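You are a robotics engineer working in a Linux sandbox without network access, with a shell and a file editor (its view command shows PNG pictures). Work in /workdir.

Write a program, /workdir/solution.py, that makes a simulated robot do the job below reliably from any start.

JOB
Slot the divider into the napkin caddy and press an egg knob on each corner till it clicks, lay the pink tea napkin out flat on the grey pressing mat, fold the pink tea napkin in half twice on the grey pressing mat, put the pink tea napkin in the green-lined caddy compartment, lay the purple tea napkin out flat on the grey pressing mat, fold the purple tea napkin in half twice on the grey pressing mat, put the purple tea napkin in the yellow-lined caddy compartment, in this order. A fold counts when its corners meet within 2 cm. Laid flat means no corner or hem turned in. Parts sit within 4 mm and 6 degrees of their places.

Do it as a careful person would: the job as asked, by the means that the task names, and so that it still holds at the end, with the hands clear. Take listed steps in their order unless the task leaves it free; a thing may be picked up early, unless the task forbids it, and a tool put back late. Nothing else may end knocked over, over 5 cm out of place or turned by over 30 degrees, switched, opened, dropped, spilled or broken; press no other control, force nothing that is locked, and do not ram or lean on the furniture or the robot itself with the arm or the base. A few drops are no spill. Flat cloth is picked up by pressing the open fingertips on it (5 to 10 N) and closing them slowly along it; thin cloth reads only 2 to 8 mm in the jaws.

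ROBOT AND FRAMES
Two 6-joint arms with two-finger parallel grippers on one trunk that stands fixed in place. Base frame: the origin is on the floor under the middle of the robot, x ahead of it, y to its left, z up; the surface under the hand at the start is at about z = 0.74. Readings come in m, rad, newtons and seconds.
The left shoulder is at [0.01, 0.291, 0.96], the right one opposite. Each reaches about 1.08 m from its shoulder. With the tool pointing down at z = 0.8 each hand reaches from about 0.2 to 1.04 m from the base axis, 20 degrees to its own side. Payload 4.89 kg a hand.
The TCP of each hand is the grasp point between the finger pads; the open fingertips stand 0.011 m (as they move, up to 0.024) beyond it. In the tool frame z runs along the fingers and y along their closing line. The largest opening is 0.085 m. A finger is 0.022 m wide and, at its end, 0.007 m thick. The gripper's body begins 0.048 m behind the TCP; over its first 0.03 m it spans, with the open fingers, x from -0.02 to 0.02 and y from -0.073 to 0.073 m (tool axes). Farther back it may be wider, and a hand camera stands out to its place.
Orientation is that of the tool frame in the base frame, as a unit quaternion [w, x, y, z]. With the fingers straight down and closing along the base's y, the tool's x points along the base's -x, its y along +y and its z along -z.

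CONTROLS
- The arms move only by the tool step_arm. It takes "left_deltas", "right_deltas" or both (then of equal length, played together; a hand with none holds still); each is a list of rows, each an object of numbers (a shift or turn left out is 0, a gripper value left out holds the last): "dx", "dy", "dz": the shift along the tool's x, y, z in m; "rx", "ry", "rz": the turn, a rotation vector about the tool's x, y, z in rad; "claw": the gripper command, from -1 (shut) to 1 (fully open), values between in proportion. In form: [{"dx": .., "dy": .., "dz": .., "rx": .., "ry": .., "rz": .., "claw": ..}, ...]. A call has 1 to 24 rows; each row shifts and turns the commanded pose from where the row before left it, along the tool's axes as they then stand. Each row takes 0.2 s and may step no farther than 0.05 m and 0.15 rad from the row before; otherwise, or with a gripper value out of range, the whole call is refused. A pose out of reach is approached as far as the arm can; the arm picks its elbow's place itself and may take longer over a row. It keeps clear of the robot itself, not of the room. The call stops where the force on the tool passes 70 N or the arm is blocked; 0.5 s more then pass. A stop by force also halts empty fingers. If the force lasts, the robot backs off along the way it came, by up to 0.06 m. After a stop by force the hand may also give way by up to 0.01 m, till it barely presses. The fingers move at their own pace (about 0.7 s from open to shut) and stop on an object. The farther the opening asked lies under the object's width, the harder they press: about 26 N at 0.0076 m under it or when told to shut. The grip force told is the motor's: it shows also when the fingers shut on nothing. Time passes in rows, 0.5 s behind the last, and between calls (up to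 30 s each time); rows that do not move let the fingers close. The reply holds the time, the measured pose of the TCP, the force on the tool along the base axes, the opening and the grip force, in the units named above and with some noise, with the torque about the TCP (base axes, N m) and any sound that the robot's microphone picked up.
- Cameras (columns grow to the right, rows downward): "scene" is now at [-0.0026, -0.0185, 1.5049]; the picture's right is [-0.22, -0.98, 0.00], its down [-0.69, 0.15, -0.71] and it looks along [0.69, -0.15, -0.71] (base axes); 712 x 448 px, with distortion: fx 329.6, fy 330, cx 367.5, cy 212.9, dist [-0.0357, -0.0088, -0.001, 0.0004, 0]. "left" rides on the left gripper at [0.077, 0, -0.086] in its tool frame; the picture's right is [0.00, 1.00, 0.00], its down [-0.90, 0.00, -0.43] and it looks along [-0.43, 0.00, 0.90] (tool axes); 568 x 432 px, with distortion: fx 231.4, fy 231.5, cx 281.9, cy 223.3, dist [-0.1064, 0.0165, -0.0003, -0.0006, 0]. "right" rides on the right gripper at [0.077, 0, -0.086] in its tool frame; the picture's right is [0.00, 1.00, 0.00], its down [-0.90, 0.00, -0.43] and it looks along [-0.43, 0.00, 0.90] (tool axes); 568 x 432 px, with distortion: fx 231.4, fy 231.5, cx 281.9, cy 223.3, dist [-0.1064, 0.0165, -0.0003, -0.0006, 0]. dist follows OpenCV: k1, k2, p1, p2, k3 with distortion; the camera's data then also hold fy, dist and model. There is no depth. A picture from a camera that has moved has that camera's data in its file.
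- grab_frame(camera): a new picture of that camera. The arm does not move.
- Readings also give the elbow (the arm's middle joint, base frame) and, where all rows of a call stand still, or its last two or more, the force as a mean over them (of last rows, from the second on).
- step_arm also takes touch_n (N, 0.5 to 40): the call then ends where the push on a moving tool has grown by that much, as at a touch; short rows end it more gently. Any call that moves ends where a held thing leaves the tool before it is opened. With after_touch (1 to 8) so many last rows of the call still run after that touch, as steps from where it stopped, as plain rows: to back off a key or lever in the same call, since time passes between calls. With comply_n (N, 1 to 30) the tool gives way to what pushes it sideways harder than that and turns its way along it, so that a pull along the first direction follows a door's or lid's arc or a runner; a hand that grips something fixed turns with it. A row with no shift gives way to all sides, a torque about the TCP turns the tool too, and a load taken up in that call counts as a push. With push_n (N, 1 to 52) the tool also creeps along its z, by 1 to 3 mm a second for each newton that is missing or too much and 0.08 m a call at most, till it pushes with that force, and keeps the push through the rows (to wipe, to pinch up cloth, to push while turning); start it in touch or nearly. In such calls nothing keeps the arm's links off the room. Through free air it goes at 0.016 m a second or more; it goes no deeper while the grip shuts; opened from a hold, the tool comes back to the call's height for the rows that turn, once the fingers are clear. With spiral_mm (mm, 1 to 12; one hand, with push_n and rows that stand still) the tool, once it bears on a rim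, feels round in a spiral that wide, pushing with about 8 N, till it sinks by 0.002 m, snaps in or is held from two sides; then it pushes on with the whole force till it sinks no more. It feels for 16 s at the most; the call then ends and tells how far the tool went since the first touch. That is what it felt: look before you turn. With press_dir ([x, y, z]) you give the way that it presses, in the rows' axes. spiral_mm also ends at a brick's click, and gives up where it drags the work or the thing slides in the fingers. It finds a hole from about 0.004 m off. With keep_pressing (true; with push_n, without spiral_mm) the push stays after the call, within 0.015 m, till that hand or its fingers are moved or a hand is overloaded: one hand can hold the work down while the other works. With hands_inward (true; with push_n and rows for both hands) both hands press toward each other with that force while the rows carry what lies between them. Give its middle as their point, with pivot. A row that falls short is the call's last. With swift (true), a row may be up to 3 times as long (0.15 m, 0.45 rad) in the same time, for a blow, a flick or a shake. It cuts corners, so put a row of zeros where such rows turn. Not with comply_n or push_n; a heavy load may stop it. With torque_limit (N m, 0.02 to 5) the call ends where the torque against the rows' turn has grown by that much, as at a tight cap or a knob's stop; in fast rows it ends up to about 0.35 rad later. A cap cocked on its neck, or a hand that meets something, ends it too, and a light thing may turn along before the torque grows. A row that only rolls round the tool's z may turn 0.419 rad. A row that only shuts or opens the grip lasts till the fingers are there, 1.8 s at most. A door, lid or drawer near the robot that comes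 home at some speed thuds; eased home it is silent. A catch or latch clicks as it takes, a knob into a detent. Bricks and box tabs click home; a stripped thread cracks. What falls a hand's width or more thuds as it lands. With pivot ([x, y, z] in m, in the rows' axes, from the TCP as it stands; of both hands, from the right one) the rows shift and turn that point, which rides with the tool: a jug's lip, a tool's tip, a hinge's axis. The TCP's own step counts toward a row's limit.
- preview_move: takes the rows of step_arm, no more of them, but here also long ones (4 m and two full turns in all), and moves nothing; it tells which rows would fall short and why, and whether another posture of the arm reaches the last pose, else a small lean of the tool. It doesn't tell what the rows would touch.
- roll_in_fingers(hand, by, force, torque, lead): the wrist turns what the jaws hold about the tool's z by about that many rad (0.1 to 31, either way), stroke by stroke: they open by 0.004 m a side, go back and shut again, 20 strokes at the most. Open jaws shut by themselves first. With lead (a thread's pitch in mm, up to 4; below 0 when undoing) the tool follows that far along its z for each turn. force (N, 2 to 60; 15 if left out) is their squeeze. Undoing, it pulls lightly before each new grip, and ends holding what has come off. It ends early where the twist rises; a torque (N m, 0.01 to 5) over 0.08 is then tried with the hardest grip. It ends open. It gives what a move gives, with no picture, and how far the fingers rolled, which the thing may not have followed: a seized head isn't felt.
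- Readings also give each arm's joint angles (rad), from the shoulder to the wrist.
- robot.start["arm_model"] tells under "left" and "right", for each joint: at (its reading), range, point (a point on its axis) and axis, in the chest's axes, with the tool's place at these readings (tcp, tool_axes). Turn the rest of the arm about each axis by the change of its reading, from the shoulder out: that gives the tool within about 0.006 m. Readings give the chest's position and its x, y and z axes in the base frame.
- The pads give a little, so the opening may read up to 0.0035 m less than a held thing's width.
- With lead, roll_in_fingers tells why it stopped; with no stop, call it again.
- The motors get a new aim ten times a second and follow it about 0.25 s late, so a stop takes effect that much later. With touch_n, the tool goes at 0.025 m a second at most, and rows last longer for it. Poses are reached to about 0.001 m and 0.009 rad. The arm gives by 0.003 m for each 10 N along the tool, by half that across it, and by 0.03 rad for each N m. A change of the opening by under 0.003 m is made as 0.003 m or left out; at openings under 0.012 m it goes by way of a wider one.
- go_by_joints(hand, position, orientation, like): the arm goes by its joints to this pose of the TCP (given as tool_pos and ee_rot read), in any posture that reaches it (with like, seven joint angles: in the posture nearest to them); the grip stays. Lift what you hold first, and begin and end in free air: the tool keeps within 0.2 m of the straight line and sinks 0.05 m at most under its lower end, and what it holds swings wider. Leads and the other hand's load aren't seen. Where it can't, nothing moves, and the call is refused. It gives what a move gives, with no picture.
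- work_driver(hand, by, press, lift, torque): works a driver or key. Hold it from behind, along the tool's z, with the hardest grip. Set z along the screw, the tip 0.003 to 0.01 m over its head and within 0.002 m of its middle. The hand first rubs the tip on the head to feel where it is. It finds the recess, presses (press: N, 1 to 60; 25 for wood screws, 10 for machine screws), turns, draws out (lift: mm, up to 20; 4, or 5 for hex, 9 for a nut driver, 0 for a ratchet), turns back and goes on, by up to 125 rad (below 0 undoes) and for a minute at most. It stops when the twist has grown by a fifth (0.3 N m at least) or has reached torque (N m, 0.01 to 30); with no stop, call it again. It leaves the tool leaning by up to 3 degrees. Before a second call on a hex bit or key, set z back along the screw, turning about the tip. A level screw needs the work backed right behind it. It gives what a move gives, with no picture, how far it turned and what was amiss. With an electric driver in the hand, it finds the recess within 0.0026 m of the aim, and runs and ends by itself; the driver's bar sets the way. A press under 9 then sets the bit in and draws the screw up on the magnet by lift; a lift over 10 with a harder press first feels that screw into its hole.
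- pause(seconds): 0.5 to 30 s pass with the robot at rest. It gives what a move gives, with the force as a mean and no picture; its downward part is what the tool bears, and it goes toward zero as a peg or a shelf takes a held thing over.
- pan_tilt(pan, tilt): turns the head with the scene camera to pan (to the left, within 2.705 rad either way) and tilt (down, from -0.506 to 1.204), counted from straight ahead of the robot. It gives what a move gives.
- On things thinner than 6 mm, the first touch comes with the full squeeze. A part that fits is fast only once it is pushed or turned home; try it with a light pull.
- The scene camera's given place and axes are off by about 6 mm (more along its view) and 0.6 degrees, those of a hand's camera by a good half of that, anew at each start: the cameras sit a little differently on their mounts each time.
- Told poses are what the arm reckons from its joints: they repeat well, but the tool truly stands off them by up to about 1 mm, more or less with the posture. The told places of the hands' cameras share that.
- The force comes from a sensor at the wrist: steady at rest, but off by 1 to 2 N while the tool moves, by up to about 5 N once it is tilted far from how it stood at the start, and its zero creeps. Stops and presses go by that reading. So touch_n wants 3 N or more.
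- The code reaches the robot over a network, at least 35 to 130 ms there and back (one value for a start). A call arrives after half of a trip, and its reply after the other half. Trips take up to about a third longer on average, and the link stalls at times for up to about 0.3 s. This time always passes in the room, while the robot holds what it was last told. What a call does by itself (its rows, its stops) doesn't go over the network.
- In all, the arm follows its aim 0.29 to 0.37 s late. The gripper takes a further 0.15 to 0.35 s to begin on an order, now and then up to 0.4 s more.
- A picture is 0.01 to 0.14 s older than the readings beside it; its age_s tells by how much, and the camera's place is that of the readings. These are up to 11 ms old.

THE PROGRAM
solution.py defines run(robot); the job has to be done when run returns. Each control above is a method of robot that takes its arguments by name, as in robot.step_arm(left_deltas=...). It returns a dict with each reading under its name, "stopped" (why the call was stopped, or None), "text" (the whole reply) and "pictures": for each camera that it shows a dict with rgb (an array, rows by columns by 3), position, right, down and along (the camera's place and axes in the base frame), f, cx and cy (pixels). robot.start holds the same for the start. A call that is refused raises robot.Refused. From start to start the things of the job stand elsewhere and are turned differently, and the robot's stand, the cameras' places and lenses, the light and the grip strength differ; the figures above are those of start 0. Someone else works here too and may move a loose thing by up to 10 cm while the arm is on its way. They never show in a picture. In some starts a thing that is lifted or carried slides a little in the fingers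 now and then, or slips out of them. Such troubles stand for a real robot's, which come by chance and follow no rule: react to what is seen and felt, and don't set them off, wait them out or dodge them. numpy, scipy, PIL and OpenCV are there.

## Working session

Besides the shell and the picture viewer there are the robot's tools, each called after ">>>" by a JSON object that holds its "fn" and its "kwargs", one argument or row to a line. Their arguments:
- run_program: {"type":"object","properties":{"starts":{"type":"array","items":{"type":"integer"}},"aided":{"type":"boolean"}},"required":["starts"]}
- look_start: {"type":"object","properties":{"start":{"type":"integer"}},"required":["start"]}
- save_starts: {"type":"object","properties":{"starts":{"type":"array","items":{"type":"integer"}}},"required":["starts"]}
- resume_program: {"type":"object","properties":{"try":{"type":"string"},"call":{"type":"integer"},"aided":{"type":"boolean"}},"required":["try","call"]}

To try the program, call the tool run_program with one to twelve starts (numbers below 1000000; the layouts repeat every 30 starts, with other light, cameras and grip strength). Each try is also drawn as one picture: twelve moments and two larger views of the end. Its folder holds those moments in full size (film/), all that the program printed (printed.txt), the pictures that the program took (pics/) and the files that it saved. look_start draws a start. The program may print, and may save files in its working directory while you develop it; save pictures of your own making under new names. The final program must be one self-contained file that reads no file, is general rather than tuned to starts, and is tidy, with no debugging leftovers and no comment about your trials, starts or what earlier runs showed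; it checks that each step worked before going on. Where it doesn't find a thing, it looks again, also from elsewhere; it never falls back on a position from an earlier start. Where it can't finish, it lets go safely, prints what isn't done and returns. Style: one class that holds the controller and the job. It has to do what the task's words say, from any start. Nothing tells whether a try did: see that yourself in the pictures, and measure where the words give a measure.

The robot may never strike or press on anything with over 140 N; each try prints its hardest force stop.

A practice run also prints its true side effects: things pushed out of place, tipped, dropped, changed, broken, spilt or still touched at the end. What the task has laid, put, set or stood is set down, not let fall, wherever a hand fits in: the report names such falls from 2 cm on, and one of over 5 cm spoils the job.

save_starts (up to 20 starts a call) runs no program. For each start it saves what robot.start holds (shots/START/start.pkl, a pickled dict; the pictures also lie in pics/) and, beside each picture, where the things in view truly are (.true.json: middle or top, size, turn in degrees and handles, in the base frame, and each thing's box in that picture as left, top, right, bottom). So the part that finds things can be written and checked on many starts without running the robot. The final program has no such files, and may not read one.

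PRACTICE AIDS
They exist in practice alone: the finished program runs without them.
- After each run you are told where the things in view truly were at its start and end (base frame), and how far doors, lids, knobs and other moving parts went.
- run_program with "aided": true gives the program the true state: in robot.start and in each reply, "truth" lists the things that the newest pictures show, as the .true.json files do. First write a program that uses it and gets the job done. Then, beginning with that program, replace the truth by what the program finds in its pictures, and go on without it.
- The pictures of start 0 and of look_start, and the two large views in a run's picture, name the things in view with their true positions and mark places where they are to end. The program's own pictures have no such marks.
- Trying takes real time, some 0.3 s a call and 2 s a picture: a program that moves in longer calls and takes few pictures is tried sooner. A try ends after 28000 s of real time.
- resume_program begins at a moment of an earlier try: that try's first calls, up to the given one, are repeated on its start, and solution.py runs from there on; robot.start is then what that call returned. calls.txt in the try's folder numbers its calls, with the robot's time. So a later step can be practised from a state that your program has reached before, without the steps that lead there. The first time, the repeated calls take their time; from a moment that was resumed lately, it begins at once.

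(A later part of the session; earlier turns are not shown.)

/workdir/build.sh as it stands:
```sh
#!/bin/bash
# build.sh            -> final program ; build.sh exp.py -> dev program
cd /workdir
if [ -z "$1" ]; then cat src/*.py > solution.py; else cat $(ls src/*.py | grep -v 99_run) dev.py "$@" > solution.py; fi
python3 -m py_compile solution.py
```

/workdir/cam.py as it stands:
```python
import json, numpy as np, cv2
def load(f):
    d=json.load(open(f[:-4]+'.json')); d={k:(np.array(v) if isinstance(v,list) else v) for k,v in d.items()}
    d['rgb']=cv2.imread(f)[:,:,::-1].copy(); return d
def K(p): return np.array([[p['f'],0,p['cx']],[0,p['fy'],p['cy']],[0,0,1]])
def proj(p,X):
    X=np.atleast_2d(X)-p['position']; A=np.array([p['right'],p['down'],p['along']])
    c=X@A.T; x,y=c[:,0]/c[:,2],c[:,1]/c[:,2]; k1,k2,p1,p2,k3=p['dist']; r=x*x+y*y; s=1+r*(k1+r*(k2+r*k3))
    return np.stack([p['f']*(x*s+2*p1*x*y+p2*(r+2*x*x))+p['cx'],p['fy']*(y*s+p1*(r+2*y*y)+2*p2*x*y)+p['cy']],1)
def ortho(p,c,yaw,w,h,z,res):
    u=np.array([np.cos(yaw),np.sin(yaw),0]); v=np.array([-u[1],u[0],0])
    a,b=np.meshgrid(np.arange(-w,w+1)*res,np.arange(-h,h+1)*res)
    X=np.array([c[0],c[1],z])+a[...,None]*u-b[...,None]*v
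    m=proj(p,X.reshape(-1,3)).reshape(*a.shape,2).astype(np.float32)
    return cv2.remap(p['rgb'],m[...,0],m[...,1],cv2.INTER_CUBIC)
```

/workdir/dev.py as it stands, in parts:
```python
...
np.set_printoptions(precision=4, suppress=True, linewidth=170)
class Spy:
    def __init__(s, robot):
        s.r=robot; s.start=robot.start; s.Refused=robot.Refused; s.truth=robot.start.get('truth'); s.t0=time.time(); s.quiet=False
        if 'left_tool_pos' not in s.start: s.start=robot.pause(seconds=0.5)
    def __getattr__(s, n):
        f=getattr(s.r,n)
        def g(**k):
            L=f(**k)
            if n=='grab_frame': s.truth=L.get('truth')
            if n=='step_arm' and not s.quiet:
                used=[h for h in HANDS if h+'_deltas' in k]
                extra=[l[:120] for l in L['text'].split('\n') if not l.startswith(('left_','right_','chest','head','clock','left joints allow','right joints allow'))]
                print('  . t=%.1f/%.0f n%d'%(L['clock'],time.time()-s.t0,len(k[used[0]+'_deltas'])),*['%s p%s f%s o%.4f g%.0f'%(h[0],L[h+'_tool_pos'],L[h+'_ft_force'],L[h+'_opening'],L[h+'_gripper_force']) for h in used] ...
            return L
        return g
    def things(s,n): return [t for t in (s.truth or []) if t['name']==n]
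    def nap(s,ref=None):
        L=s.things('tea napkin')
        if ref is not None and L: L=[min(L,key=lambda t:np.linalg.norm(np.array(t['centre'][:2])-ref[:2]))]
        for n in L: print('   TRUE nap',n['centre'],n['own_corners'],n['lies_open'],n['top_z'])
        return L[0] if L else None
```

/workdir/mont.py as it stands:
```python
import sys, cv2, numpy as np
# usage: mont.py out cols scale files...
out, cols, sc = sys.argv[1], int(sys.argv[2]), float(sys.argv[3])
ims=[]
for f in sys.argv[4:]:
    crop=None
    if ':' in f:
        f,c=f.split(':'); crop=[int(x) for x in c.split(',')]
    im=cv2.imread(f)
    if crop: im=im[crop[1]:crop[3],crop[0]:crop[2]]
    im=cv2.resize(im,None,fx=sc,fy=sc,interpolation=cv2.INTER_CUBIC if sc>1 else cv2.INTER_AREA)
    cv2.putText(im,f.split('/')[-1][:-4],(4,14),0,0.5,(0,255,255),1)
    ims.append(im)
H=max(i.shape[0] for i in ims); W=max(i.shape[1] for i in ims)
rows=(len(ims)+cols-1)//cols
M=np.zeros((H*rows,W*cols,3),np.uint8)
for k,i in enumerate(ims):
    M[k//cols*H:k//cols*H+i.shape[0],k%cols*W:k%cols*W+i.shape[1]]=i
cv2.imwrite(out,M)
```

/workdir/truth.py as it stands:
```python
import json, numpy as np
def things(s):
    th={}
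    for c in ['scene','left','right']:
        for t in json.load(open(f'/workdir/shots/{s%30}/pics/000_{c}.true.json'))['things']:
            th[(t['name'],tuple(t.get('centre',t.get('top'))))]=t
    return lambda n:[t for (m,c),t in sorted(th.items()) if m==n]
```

>>> {"fn": "run_program", "kwargs": {
  "starts": [0,4,5,13,17,28],
  "aided": true
}}

```text
start 0: the program ran to its end; ended at 41 s after 25 calls; force stops 0; side effects: none; picture: runs/011_start0/film.png
truly, at the start (base frame, m): napkin caddy middle [0.802, -0.688, 0.76], turned 112.0 degrees; caddy divider middle [0.772, -0.32, 0.771], turned -90.0 degrees; egg knob middle [0.674, -0.368, 0.76], turned -83.0 degrees; egg knob middle [0.857, -0.403, 0.76], turned -33.0 degrees; egg knob middle [0.615, -0.31, 0.76], turned 168.0 degrees; egg knob middle [0.827, -0.196, 0.76], turned -70.0 degrees; tea napkin middle [0.609, 0.068, 0.763], its own corners [[0.644, 0.151, 0.741], [0.631, 0.048, 0.741], [0.604, -0.032, 0.742], [0.643, 0.07, 0.794]], 17% lying open; grey pressing mat top [0.703, -0.308, 0.745], turned -90.0 degrees; green-lined caddy compartment top [0.892, -0.652, 0.748], turned 112.0 degrees; tea napkin middle [0.905, 0.035, 0.754], its own corners [[0.802, 0.122, 0.749], [0.829, 0.036, 0.742], [1.003, -0.017, 0.741], [0.987, 0.09, 0.741]], 31% lying open; yellow-lined caddy compartment top [0.713, -0.723, 0.748], turned 112.0 degrees
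truly, at the end (base frame, m): napkin caddy middle [0.802, -0.688, 0.76], turned 112.0 degrees; caddy divider middle [0.772, -0.32, 0.771], turned -90.0 degrees; egg knob middle [0.674, -0.368, 0.76], turned -83.0 degrees; egg knob middle [0.857, -0.403, 0.76], turned -33.0 degrees; egg knob middle [0.615, -0.31, 0.76], turned 168.0 degrees; egg knob middle [0.827, -0.196, 0.76], turned -70.0 degrees; tea napkin middle [0.609, 0.068, 0.763], its own corners [[0.644, 0.151, 0.741], [0.631, 0.048, 0.741], [0.604, -0.032, 0.742], [0.643, 0.07, 0.794]], 17% lying open; grey pressing mat top [0.703, -0.308, 0.745], turned -90.0 degrees; green-lined caddy compartment top [0.892, -0.652, 0.748], turned 112.0 degrees; tea napkin middle [0.905, 0.035, 0.754], its own corners [[0.802, 0.122, 0.749], [0.829, 0.036, 0.742], [1.003, -0.017, 0.741], [0.987, 0.09, 0.741]], 31% lying open; yellow-lined caddy compartment top [0.713, -0.723, 0.748], turned 112.0 degrees; twig nest middle [0.64, 0.64, 0.747], turned -90.0 degrees; twig nest middle [0.725, 0.64, 0.747], turned -90.0 degrees
  . t=2.0/1 n6 r p[0.4596, -0.5593, 1.0802] f[0.1, 0.3, -0.2] o0.0853 g0  
  . t=3.9/3 n6 l p[0.6726, 0.0441, 0.9121] f[-0.6, 0.1, -0.1] o0.0853 g0  
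  . t=6.3/5 n8 l p[0.91, 0.0338, 0.9395] f[0.3, -0.5, 0.3] o0.0853 g0  
  . t=9.9/9 n14 l p[0.5543, -0.2781, 1.0702] f[-0.4, -0.2, 0.6] o0.0853 g0  
  . t=12.9/12 n11 l p[0.672, -0.2814, 1.0161] f[0.3, -1.5, 1.8] o0.0853 g0  
  . t=16.0/16 n11 l p[0.6639, -0.1791, 1.0684] f[-1.3, -1.2, 0.0] o0.0853 g0  
  . t=20.6/20 n19 l p[0.4595, 0.5603, 1.08] f[-0.7, -0.1, 1.0] o0.0853 g0  
  . t=23.9/24 n12 r p[0.7418, -0.2513, 1.0514] f[-0.3, -0.2, -0.1] o0.0853 g0  
  . t=27.0/30 n11 r p[0.7707, -0.3098, 0.9819] f[-0.8, 0.4, 0.4] o0.0853 g0  
  . t=30.0/33 n11 r p[0.7375, -0.366, 1.052] f[-0.1, 0.8, -0.6] o0.0853 g0  
  . t=33.0/36 n11 r p[0.8398, -0.32, 0.8923] f[-0.6, 0.2, 0.0] o0.0853 g0  
  . t=37.4/41 n18 r p[0.7757, -0.6246, 0.952] f[0.3, 0.4, -0.1] o0.0853 g0  
  . t=41.2/45 n15 r p[0.857, -0.6569, 1.0134] f[-0.3, 0.2, -0.4] o0.0853 g0

start 4: the program ran to its end; ended at 40 s after 25 calls; force stops 0; side effects: none; picture: runs/011_start4/film.png
truly, at the start (base frame, m): napkin caddy middle [0.674, -0.429, 0.76], turned -91.0 degrees; caddy divider middle [0.628, -0.095, 0.771], turned -83.0 degrees; egg knob middle [0.45, -0.176, 0.76], turned -162.0 degrees; egg knob middle [0.416, -0.089, 0.76], turned 25.0 degrees; egg knob middle [0.535, -0.132, 0.76], turned -111.0 degrees; egg knob middle [0.648, -0.235, 0.76], turned -132.0 degrees; tea napkin middle [0.453, 0.255, 0.759], its own corners [[0.526, 0.328, 0.743], [0.468, 0.255, 0.741], [0.38, 0.175, 0.741], [0.456, 0.24, 0.788]], 19% lying open; grey pressing mat top [0.553, -0.108, 0.745], turned -90.0 degrees; green-lined caddy compartment top [0.578, -0.427, 0.748], turned -91.0 degrees; tea napkin middle [0.699, 0.169, 0.754], its own corners [[0.579, 0.216, 0.743], [0.65, 0.157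, 0.741], [0.799, 0.082, 0.741], [0.784, 0.229, 0.741]], 25% lying open; yellow-lined caddy compartment top [0.77, -0.431, 0.748], turned -91.0 degrees
truly, at the end (base frame, m): napkin caddy middle [0.674, -0.429, 0.76], turned -91.0 degrees; caddy divider middle [0.628, -0.095, 0.771], turned -83.0 degrees; egg knob middle [0.45, -0.176, 0.76], turned -162.0 degrees; egg knob middle [0.416, -0.089, 0.76], turned 25.0 degrees; egg knob middle [0.535, -0.132, 0.76], turned -111.0 degrees; egg knob middle [0.648, -0.235, 0.76], turned -132.0 degrees; tea napkin middle [0.453, 0.255, 0.759], its own corners [[0.526, 0.328, 0.743], [0.468, 0.255, 0.741], [0.38, 0.175, 0.741], [0.456, 0.24, 0.788]], 19% lying open; grey pressing mat top [0.553, -0.108, 0.745], turned -90.0 degrees; green-lined caddy compartment top [0.578, -0.427, 0.748], turned -91.0 degrees; tea napkin middle [0.699, 0.169, 0.754], its own corners [[0.579, 0.216, 0.743], [0.65, 0.157, 0.741], [0.799, 0.082, 0.741], [0.784, 0.229, 0.741]], 25% lying open; yellow-lined caddy compartment top [0.77, -0.431, 0.748], turned -91.0 degrees; twig nest middle [0.49, 0.84, 0.747], turned -90.0 degrees
  . t=2.7/2 n10 r p[0.4597, -0.56, 1.08] f[-0.3, 0.3, -0.2] o0.0851 g0  
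  . t=4.8/4 n7 l p[0.5211, 0.2499, 0.9115] f[0.3, -0.6, 0.0] o0.0851 g0  
  . t=7.3/7 n9 l p[0.7657, 0.1573, 0.9115] f[-0.2, -0.4, -0.4] o0.0851 g0  
  . t=10.8/11 n14 l p[0.5484, -0.1752, 1.0515] f[0.1, -0.2, -0.1] o0.0851 g0  
  . t=13.7/14 n11 l p[0.6079, -0.1482, 0.9817] f[0.4, -0.5, 0.3] o0.0851 g0  
  . t=16.6/17 n11 l p[0.6167, -0.0833, 1.0511] f[0.2, -0.3, -0.2] o0.0851 g0  
  . t=20.8/21 n17 l p[0.4587, 0.5601, 1.0795] f[0.2, -0.3, 0.1] o0.0851 g0  
  . t=24.5/25 n15 r p[0.569, -0.0419, 1.0513] f[0.1, 1.0, -0.3] o0.0851 g0  
  . t=27.4/32 n11 r p[0.6175, -0.0864, 0.9812] f[0.5, 0.4, -0.4] o0.0851 g0  
  . t=30.4/36 n11 r p[0.6063, -0.1504, 1.0512] f[-0.3, 1.0, -0.8] o0.0851 g0  
  . t=32.9/39 n9 r p[0.6955, -0.0866, 0.8917] f[0.5, 0.9, -0.5] o0.0851 g0  
  . t=36.4/43 n14 r p[0.675, -0.3611, 0.9512] f[0.7, 1.3, -0.8] o0.0851 g0  
  . t=40.2/47 n15 r p[0.7418, -0.4305, 1.0112] f[0.3, 1.2, -1.7] o0.0851 g0

start 5: the program ran to its end; ended at 43 s after 25 calls; force stops 0; side effects: none; picture: runs/011_start5/film.png
truly, at the start (base frame, m): napkin caddy middle [0.627, -0.412, 0.76], turned -102.0 degrees; caddy divider middle [0.54, -0.044, 0.771], turned -64.0 degrees; egg knob middle [0.643, -0.139, 0.76], turned -11.0 degrees; egg knob middle [0.729, -0.2, 0.76], turned 160.0 degrees; egg knob middle [0.658, -0.044, 0.76], turned 97.0 degrees; egg knob middle [0.744, -0.068, 0.76], turned 7.0 degrees; tea napkin middle [0.48, 0.282, 0.757], its own corners [[0.512, 0.38, 0.742], [0.544, 0.253, 0.741], [0.471, 0.176, 0.741], [0.405, 0.271, 0.778]], 26% lying open; grey pressing mat top [0.603, -0.058, 0.745], turned -90.0 degrees; green-lined caddy compartment top [0.533, -0.392, 0.748], turned -102.0 degrees; tea napkin middle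 [0.754, 0.24, 0.754], its own corners [[0.632, 0.3, 0.742], [0.681, 0.228, 0.755], [0.853, 0.229, 0.741], [0.837, 0.328, 0.741]], 32% lying open; yellow-lined caddy compartment top [0.721, -0.432, 0.748], turned -102.0 degrees
truly, at the end (base frame, m): napkin caddy middle [0.627, -0.412, 0.76], turned -102.0 degrees; caddy divider middle [0.54, -0.044, 0.771], turned -64.0 degrees; egg knob middle [0.643, -0.139, 0.76], turned -11.0 degrees; egg knob middle [0.729, -0.2, 0.76], turned 160.0 degrees; egg knob middle [0.658, -0.044, 0.76], turned 97.0 degrees; egg knob middle [0.744, -0.068, 0.76], turned 7.0 degrees; tea napkin middle [0.48, 0.282, 0.757], its own corners [[0.512, 0.38, 0.742], [0.544, 0.253, 0.741], [0.471, 0.176, 0.741], [0.405, 0.271, 0.778]], 26% lying open; grey pressing mat top [0.603, -0.058, 0.745], turned -90.0 degrees; green-lined caddy compartment top [0.533, -0.392, 0.748], turned -102.0 degrees; tea napkin middle [0.754, 0.24, 0.754], its own corners [[0.632, 0.3, 0.742], [0.681, 0.228, 0.755], [0.853, 0.229, 0.741], [0.837, 0.328, 0.741]], 32% lying open; yellow-lined caddy compartment top [0.721, -0.432, 0.748], turned -102.0 degrees
  . t=2.8/2 n10 r p[0.4602, -0.56, 1.0801] f[0.5, 0.0, -0.6] o0.0853 g0  
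  . t=5.2/3 n8 l p[0.5478, 0.2811, 0.9116] f[-0.1, -0.1, 0.2] o0.0853 g0  
  . t=8.0/6 n9 l p[0.8216, 0.2356, 0.9116] f[0.0, 0.2, 0.2] o0.0853 g0  
  . t=11.7/10 n14 l p[0.6053, -0.1259, 1.0519] f[0.4, -0.4, 0.8] o0.0853 g0  
  . t=14.9/13 n11 l p[0.6617, -0.0931, 0.9819] f[0.2, -0.3, 0.5] o0.0853 g0  
  . t=18.1/16 n11 l p[0.6636, -0.0271, 1.0521] f[0.2, -0.1, -0.2] o0.0853 g0  
  . t=22.3/20 n16 l p[0.4592, 0.56, 1.0794] f[-0.1, -0.3, 0.1] o0.0853 g0  
  . t=26.5/24 n16 r p[0.616, 0.009, 1.0518] f[-0.7, -1.1, -0.7] o0.0853 g0  
  . t=29.7/31 n11 r p[0.6669, -0.0326, 0.9824] f[0.3, -0.8, -0.7] o0.0853 g0  
  . t=32.9/35 n11 r p[0.6587, -0.0977, 1.0518] f[0.5, -0.1, -1.3] o0.0853 g0  
  . t=36.0/38 n11 r p[0.6011, -0.0144, 0.8916] f[-0.2, -0.3, -1.3] o0.0853 g0  
  . t=39.2/42 n11 r p[0.6409, -0.3453, 0.9516] f[0.3, -0.4, -0.1] o0.0853 g0  
  . t=43.2/45 n15 r p[0.6927, -0.4258, 1.0116] f[-0.3, -1.0, -0.7] o0.0853 g0

start 13: the program ran to its end; ended at 42 s after 25 calls; force stops 0; side effects: none; picture: runs/011_start13/film.png
truly, at the start (base frame, m): napkin caddy middle [0.895, -0.465, 0.76], turned -81.0 degrees; caddy divider middle [0.81, -0.212, 0.771], turned -89.0 degrees; egg knob middle [0.734, -0.165, 0.76], turned -4.0 degrees; egg knob middle [0.657, -0.118, 0.76], turned -159.0 degrees; egg knob middle [0.656, -0.212, 0.76], turned 10.0 degrees; egg knob middle [0.879, -0.218, 0.76], turned -106.0 degrees; tea napkin middle [0.615, 0.203, 0.759], its own corners [[0.631, 0.309, 0.745], [0.652, 0.184, 0.741], [0.594, 0.086, 0.741], [0.58, 0.136, 0.767]], 21% lying open; grey pressing mat top [0.753, -0.158, 0.745], turned -90.0 degrees; green-lined caddy compartment top [0.8, -0.48, 0.748], turned -81.0 degrees; tea napkin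 middle [0.898, 0.156, 0.756], its own corners [[0.797, 0.238, 0.755], [0.843, 0.17, 0.741], [0.996, 0.114, 0.741], [0.98, 0.231, 0.741]], 29% lying open; yellow-lined caddy compartment top [0.989, -0.45, 0.748], turned -81.0 degrees
truly, at the end (base frame, m): napkin caddy middle [0.895, -0.465, 0.76], turned -81.0 degrees; caddy divider middle [0.81, -0.212, 0.771], turned -89.0 degrees; egg knob middle [0.734, -0.165, 0.76], turned -4.0 degrees; egg knob middle [0.657, -0.118, 0.76], turned -159.0 degrees; egg knob middle [0.656, -0.212, 0.76], turned 10.0 degrees; egg knob middle [0.879, -0.218, 0.76], turned -106.0 degrees; tea napkin middle [0.615, 0.203, 0.759], its own corners [[0.631, 0.309, 0.745], [0.652, 0.184, 0.741], [0.594, 0.086, 0.741], [0.58, 0.136, 0.767]], 21% lying open; grey pressing mat top [0.753, -0.158, 0.745], turned -90.0 degrees; green-lined caddy compartment top [0.8, -0.48, 0.748], turned -81.0 degrees; tea napkin middle [0.898, 0.156, 0.756], its own corners [[0.797, 0.238, 0.755], [0.843, 0.17, 0.741], [0.996, 0.114, 0.741], [0.98, 0.231, 0.741]], 29% lying open; yellow-lined caddy compartment top [0.989, -0.45, 0.748], turned -81.0 degrees
  . t=2.7/2 n10 r p[0.4596, -0.5592, 1.0801] f[0.2, 0.1, -0.1] o0.0850 g0  
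  . t=5.1/3 n8 l p[0.6822, 0.1934, 0.9112] f[1.0, -0.5, 0.6] o0.0850 g0  
  . t=7.7/7 n9 l p[0.9246, 0.1519, 0.9287] f[-0.2, 0.9, -0.5] o0.0850 g0  
  . t=11.3/10 n14 l p[0.652, -0.1775, 1.063] f[0.7, -0.3, -0.6] o0.0850 g0  
  . t=14.3/14 n11 l p[0.7531, -0.1582, 1.0026] f[-0.4, 0.8, -0.6] o0.0850 g0  
  . t=17.4/18 n11 l p[0.7388, -0.0707, 1.0616] f[-0.3, -0.1, -0.6] o0.0850 g0  
  . t=21.8/22 n18 l p[0.4595, 0.5595, 1.0786] f[0.1, 0.0, 0.1] o0.0850 g0  
  . t=25.6/26 n15 r p[0.7789, -0.0948, 1.0515] f[-0.4, -0.2, 0.0] o0.0850 g0  
  . t=28.6/32 n11 r p[0.8202, -0.1457, 0.9813] f[-0.2, -0.1, 0.7] o0.0850 g0  
  . t=31.6/36 n11 r p[0.7993, -0.208, 1.0514] f[-0.2, 0.0, -0.3] o0.0850 g0  
  . t=34.5/39 n10 r p[0.8778, -0.2106, 0.8912] f[0.0, -0.3, 0.4] o0.0850 g0  
  . t=38.5/43 n16 r p[0.8836, -0.3983, 0.9511] f[0.2, 0.1, 0.2] o0.0850 g0  
  . t=42.3/47 n15 r p[0.9242, -0.4424, 1.0206] f[-0.1, -0.1, 0.0] o0.0850 g0

start 17: the program ran to its end; ended at 41 s after 25 calls; force stops 0; side effects: none; picture: runs/011_start17/film.png
truly, at the start (base frame, m): napkin caddy middle [0.569, -0.325, 0.76], turned -94.0 degrees; caddy divider middle [0.645, -0.012, 0.771], turned -92.0 degrees; egg knob middle [0.469, 0.046, 0.76], turned 61.0 degrees; egg knob middle [0.491, -0.088, 0.76], turned -34.0 degrees; egg knob middle [0.686, -0.087, 0.76], turned -167.0 degrees; egg knob middle [0.603, -0.046, 0.76], turned 126.0 degrees; tea napkin middle [0.432, 0.314, 0.754], its own corners [[0.523, 0.384, 0.741], [0.508, 0.295, 0.741], [0.307, 0.254, 0.732], [0.397, 0.367, 0.741]], 27% lying open; grey pressing mat top [0.553, -0.008, 0.745], turned -90.0 degrees; green-lined caddy compartment top [0.473, -0.319, 0.748], turned -94.0 degrees; tea napkin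 middle [0.704, 0.364, 0.755], its own corners [[0.576, 0.395, 0.741], [0.668, 0.358, 0.74], [0.795, 0.286, 0.748], [0.76, 0.462, 0.741]], 30% lying open; yellow-lined caddy compartment top [0.664, -0.331, 0.748], turned -94.0 degrees
truly, at the end (base frame, m): napkin caddy middle [0.569, -0.325, 0.76], turned -94.0 degrees; caddy divider middle [0.645, -0.012, 0.771], turned -92.0 degrees; egg knob middle [0.469, 0.046, 0.76], turned 61.0 degrees; egg knob middle [0.491, -0.088, 0.76], turned -34.0 degrees; egg knob middle [0.686, -0.087, 0.76], turned -167.0 degrees; egg knob middle [0.603, -0.046, 0.76], turned 126.0 degrees; tea napkin middle [0.432, 0.314, 0.754], its own corners [[0.523, 0.384, 0.741], [0.508, 0.295, 0.741], [0.307, 0.254, 0.732], [0.397, 0.367, 0.741]], 27% lying open; grey pressing mat top [0.553, -0.008, 0.745], turned -90.0 degrees; green-lined caddy compartment top [0.473, -0.319, 0.748], turned -94.0 degrees; tea napkin middle [0.704, 0.364, 0.755], its own corners [[0.576, 0.395, 0.741], [0.668, 0.358, 0.74], [0.795, 0.286, 0.748], [0.76, 0.462, 0.741]], 30% lying open; yellow-lined caddy compartment top [0.664, -0.331, 0.748], turned -94.0 degrees
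  . t=2.9/2 n11 r p[0.4597, -0.5598, 1.0798] f[0.2, -0.4, -0.2] o0.0852 g0  
  . t=5.1/4 n8 l p[0.5, 0.319, 0.9113] f[0.6, 0.2, 0.4] o0.0852 g0  
  . t=7.7/7 n9 l p[0.7714, 0.3726, 0.9119] f[-0.7, 0.7, 0.1] o0.0852 g0  
  . t=11.6/11 n16 l p[0.5576, -0.0763, 1.0508] f[0.2, -0.1, 0.4] o0.0852 g0  
  . t=14.5/15 n11 l p[0.6127, -0.0406, 0.9811] f[-0.8, -0.3, 0.7] o0.0852 g0  
  . t=17.4/18 n11 l p[0.6132, 0.0242, 1.0509] f[0.2, -0.5, 0.4] o0.0852 g0  
  . t=21.1/22 n15 l p[0.4589, 0.56, 1.0794] f[-0.1, -0.8, -0.2] o0.0852 g0  
  . t=25.3/26 n17 r p[0.5586, 0.0596, 1.0514] f[-0.2, -0.4, -0.2] o0.0852 g0  
  . t=28.2/33 n11 r p[0.6132, 0.0236, 0.9812] f[-0.5, 0.1, 0.2] o0.0852 g0  
  . t=31.1/37 n11 r p[0.6119, -0.0422, 1.0512] f[0.1, 0.2, 0.2] o0.0852 g0  
  . t=33.2/39 n7 r p[0.7127, -0.0148, 0.8914] f[0.3, -0.4, 0.4] o0.0852 g0  
  . t=36.9/44 n15 r p[0.5733, -0.2574, 0.9511] f[0.2, -0.2, 0.0] o0.0852 g0  
  . t=40.7/47 n15 r p[0.6362, -0.3298, 1.0114] f[0.2, -0.6, 0.0] o0.0852 g0

start 28: the program ran to its end; ended at 42 s after 25 calls; force stops 0; side effects: none; picture: runs/011_start28/film.png
truly, at the start (base frame, m): napkin caddy middle [0.85, -0.475, 0.76], turned -68.0 degrees; caddy divider middle [0.759, -0.119, 0.771], turned -86.0 degrees; egg knob middle [0.721, 0.029, 0.76], turned -76.0 degrees; egg knob middle [0.714, -0.182, 0.76], turned -83.0 degrees; egg knob middle [0.885, -0.118, 0.76], turned 108.0 degrees; egg knob middle [0.707, -0.235, 0.76], turned 162.0 degrees; tea napkin middle [0.651, 0.235, 0.758], its own corners [[0.735, 0.304, 0.745], [0.664, 0.225, 0.741], [0.573, 0.163, 0.741], [0.657, 0.213, 0.757]], 18% lying open; grey pressing mat top [0.753, -0.108, 0.745], turned -90.0 degrees; green-lined caddy compartment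 top [0.761, -0.51, 0.748], turned -68.0 degrees; tea napkin middle [0.892, 0.148, 0.755], its own corners [[0.796, 0.236, 0.741], [0.839, 0.149, 0.741], [0.99, 0.09, 0.741], [0.97, 0.197, 0.741]], 29% lying open; yellow-lined caddy compartment top [0.94, -0.44, 0.748], turned -68.0 degrees
truly, at the end (base frame, m): napkin caddy middle [0.85, -0.475, 0.76], turned -68.0 degrees; caddy divider middle [0.759, -0.119, 0.771], turned -86.0 degrees; egg knob middle [0.721, 0.029, 0.76], turned -76.0 degrees; egg knob middle [0.714, -0.182, 0.76], turned -83.0 degrees; egg knob middle [0.885, -0.118, 0.76], turned 108.0 degrees; egg knob middle [0.707, -0.235, 0.76], turned 162.0 degrees; tea napkin middle [0.651, 0.235, 0.758], its own corners [[0.735, 0.304, 0.745], [0.664, 0.225, 0.741], [0.573, 0.163, 0.741], [0.657, 0.213, 0.757]], 18% lying open; grey pressing mat top [0.753, -0.108, 0.745], turned -90.0 degrees; green-lined caddy compartment top [0.761, -0.51, 0.748], turned -68.0 degrees; tea napkin middle [0.892, 0.148, 0.755], its own corners [[0.796, 0.236, 0.741], [0.839, 0.149, 0.741], [0.99, 0.09, 0.741], [0.97, 0.197, 0.741]], 29% lying open; yellow-lined caddy compartment top [0.94, -0.44, 0.748], turned -68.0 degrees
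  . t=2.8/2 n10 r p[0.4595, -0.5605, 1.0801] f[0.3, 0.6, -0.8] o0.0852 g0  
  . t=4.9/3 n7 l p[0.7188, 0.2296, 0.9118] f[-0.1, -0.9, 0.7] o0.0852 g0  
  . t=7.3/6 n8 l p[0.9257, 0.1426, 0.926] f[-0.6, -0.2, -0.1] o0.0852 g0  
  . t=10.7/9 n13 l p[0.6793, -0.1436, 1.0605] f[-0.2, -0.5, 0.7] o0.0852 g0  
  . t=13.7/13 n11 l p[0.7669, -0.1149, 0.9978] f[-0.7, -1.0, 0.7] o0.0852 g0  
  . t=16.8/16 n11 l p[0.7578, -0.0379, 1.0588] f[-0.2, -0.9, 0.3] o0.0852 g0  
  . t=21.0/20 n17 l p[0.4596, 0.5603, 1.0796] f[-0.2, -0.7, 0.5] o0.0852 g0  
  . t=25.0/25 n16 r p[0.7745, -0.0432, 1.0514] f[-0.3, 0.3, 0.1] o0.0852 g0  
  . t=28.0/32 n11 r p[0.8188, -0.0912, 0.9813] f[0.1, 0.7, -0.4] o0.0852 g0  
  . t=31.0/35 n11 r p[0.8026, -0.1552, 1.0511] f[-0.4, -0.2, -0.4] o0.0852 g0  
  . t=33.8/38 n10 r p[0.8265, -0.1139, 0.8911] f[0.0, 0.2, -0.2] o0.0852 g0  
  . t=38.0/42 n17 r p[0.8237, -0.412, 0.9512] f[0.4, 0.4, -0.3] o0.0852 g0  
  . t=41.8/47 n15 r p[0.8973, -0.443, 1.0144] f[-0.2, 0.4, -0.5] o0.0852 g0
```

```bash
cd /workdir; ls runs; for d in runs/01[1-6]*; do tail -1 $d/printed.txt | cut -c1-100; grep -c reach $d/printed.txt; done
```

```text
003_start2
004_start2
005_start2
006_start2
007_start2
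008_start2
009_start2
010_start2
011_start0
011_start13
011_start17
011_start28
011_start4
011_start5
  . t=41.2/45 n15 r p[0.857, -0.6569, 1.0134] f[-0.3, 0.2, -0.4] o0.0853 g0  
0
  . t=42.3/47 n15 r p[0.9242, -0.4424, 1.0206] f[-0.1, -0.1, 0.0] o0.0850 g0  
0
  . t=40.7/47 n15 r p[0.6362, -0.3298, 1.0114] f[0.2, -0.6, 0.0] o0.0852 g0  
0
  . t=41.8/47 n15 r p[0.8973, -0.443, 1.0144] f[-0.2, 0.4, -0.5] o0.0852 g0  
0
  . t=40.2/47 n15 r p[0.7418, -0.4305, 1.0112] f[0.3, 1.2, -1.7] o0.0851 g0  
0
  . t=43.2/45 n15 r p[0.6927, -0.4258, 1.0116] f[-0.3, -1.0, -0.7] o0.0853 g0  
0
```

```bash
cd /workdir; for d in runs/011*; do stat -c '%y %n' $d/pics/000_scene.png $d/film.png | cut -c12-19,36-; done
cd runs/011_start13/pics; python3 /workdir/mont.py /workdir/tmp/a.png 4 0.62 $(ls *.png | tail -n +4 | sed 's/scene.png/scene.png:70,0,638,432/')
```

```text
00:00:00 runs/011_start0/pics/000_scene.png
00:00:00 runs/011_start0/film.png
00:00:00 runs/011_start13/pics/000_scene.png
00:00:00 runs/011_start13/film.png
00:00:00 runs/011_start17/pics/000_scene.png
00:00:00 runs/011_start17/film.png
00:00:00 runs/011_start28/pics/000_scene.png
00:00:00 runs/011_start28/film.png
00:00:00 runs/011_start4/pics/000_scene.png
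00:00:00 runs/011_start4/film.png
00:00:00 runs/011_start5/pics/000_scene.png
00:00:00 runs/011_start5/film.png
```

View /workdir/tmp/a.png

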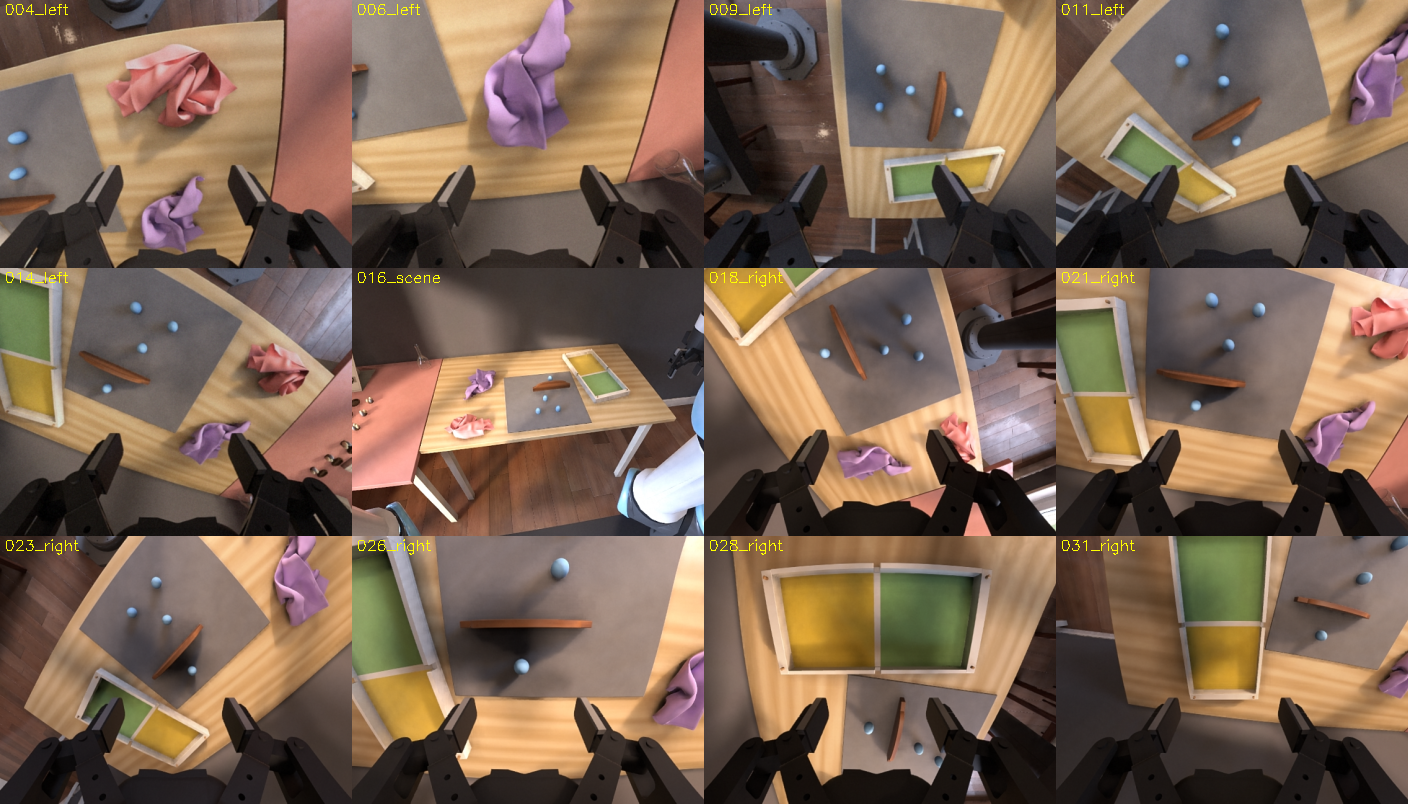

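```bash
cd /workdir; python3 - <<'EOF'
s=open('dev.py').read()
s=s.replace("class Spy:","_log=open('log.txt','w')\ndef log(*a): print(*a,file=_log,flush=True)\nclass Spy:").replace("print('  . t=","log('  . t=").replace("print('   TRUE","log('   TRUE")
open('dev.py','w').write(s)
EOF
cat > col.py <<'EOF'
from cam import *; from truth import things
import pickle
pts={}
for s in range(30):
    g=things(s); d=pickle.load(open(f'shots/{s}/start.pkl','rb'))
    for c in ('scene','left','right'):
        p=d['pictures'][c]; im=np.log(cv2.GaussianBlur(p['rgb'].astype(np.float32),(0,0),0.8)+4)
        def samp(X):
            u=proj(p,np.array(X)); ok=(u[:,0]>2)&(u[:,0]<im.shape[1]-3)&(u[:,1]>2)&(u[:,1]<(250 if c!='scene' else 440))
            u=u[ok].round().astype(int); v=im[u[:,1],u[:,0]]; return np.stack([v[:,0]-v[:,1],v[:,2]-v[:,1],v[:,1]],1)
        rng=np.random.default_rng(0)
        def box(c,w,h,z,n=60): return np.c_[c[0]+rng.uniform(-w,w,n),c[1]+rng.uniform(-h,h,n),np.full(n,z)]
        m=g('grey pressing mat')[0]['top']; M=samp(box(m,.17,.17,.745,200))
        if len(M)<40: continue
        wb=np.median(M,0)
        N=g('tea napkin')
        items={'mat':M,'pink':samp(box(N[0]['centre'],.025,.035,.765)),'purple':samp(box(N[1]['centre'],.025,.025,.76)),
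          'green':samp(box(g('green-lined caddy compartment')[0]['top'],.05,.05,.748)),'yellow':samp(box(g('yellow-lined caddy compartment')[0]['top'],.05,.05,.748)),
          'table':samp(np.vstack([box([m[0],m[1]+0.21],.15,.008,.74,20),box([m[0]+.26,m[1]],.03,.15,.74,40)])),'side':samp(box([m[0],m[1]+0.66],.15,.03,.74,20)),
          'egg':samp(np.vstack([box(e['centre'],.003,.003,.762,10) for e in g('egg knob')])) if c!='scene' else np.zeros((0,3)),'div':samp(box(g('caddy divider')[0]['centre'],.002,.01,.777,20))}
        for k,v in items.items(): pts.setdefault(k,[]).append(v-wb)
        pts.setdefault('wb',[]).append(wb[None])
img=np.full((800,1000,3),255,np.uint8)
cols=dict(mat=(90,90,90),pink=(160,120,255),purple=(200,0,140),green=(0,160,0),yellow=(0,220,220),table=(60,160,210),side=(0,0,200),egg=(255,120,0),div=(0,50,110),wb=(0,0,0))
for k,v in pts.items():
    v=np.vstack(v); print(k,len(v),[np.percentile(v[:,i],[3,50,97]).round(2).tolist() for i in range(3)])
    for a,b,_ in v: cv2.circle(img,(int(400+a*450),int(250-b*400)),1,cols[k],-1)
for t in np.arange(-1.4,1.4,0.2):
    cv2.putText(img,'%.1f'%t,(int(400+t*450)-12,790),0,0.4,(0,0,0)); cv2.putText(img,'%.1f'%t,(2,int(250-t*400)+4),0,0.4,(0,0,0))
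    cv2.line(img,(int(400+t*450),0),(int(400+t*450),780),(225,225,225)); cv2.line(img,(30,int(250-t*400)),(1000,int(250-t*400)),(225,225,225))
cv2.imwrite('tmp/a.png',img)
EOF
python3 col.py
```

```text
mat 15252 [[-0.11, 0.0, 0.32], [-0.29, 0.0, 0.09], [-0.54, 0.0, 0.22]]
pink 3796 [[0.15, 0.44, 0.63], [-0.1, 0.0, 0.14], [-0.68, -0.02, 0.48]]
purple 2895 [[0.1, 0.19, 0.29], [0.26, 0.35, 0.5], [-0.94, -0.11, 0.26]]
green 3100 [[-0.31, -0.25, -0.2], [-0.53, -0.45, -0.36], [-0.39, 0.25, 0.58]]
yellow 2941 [[0.04, 0.12, 0.16], [-1.06, -0.83, -0.27], [-0.6, 0.28, 0.59]]
table 2946 [[0.06, 0.12, 0.16], [-0.36, -0.29, -0.19], [0.11, 0.32, 0.53]]
side 1125 [[0.2, 0.31, 0.37], [-0.1, -0.04, 0.06], [-0.28, 0.01, 0.33]]
egg 2048 [[-0.42, -0.32, -0.24], [0.1, 0.2, 0.32], [-0.02, 0.37, 0.65]]
div 1440 [[0.23, 0.34, 0.42], [-0.43, -0.3, -0.16], [-0.87, -0.48, -0.09]]
wb 90 [[0.06, 0.1, 0.18], [-0.12, -0.05, 0.02], [4.55, 4.75, 4.97]]
```

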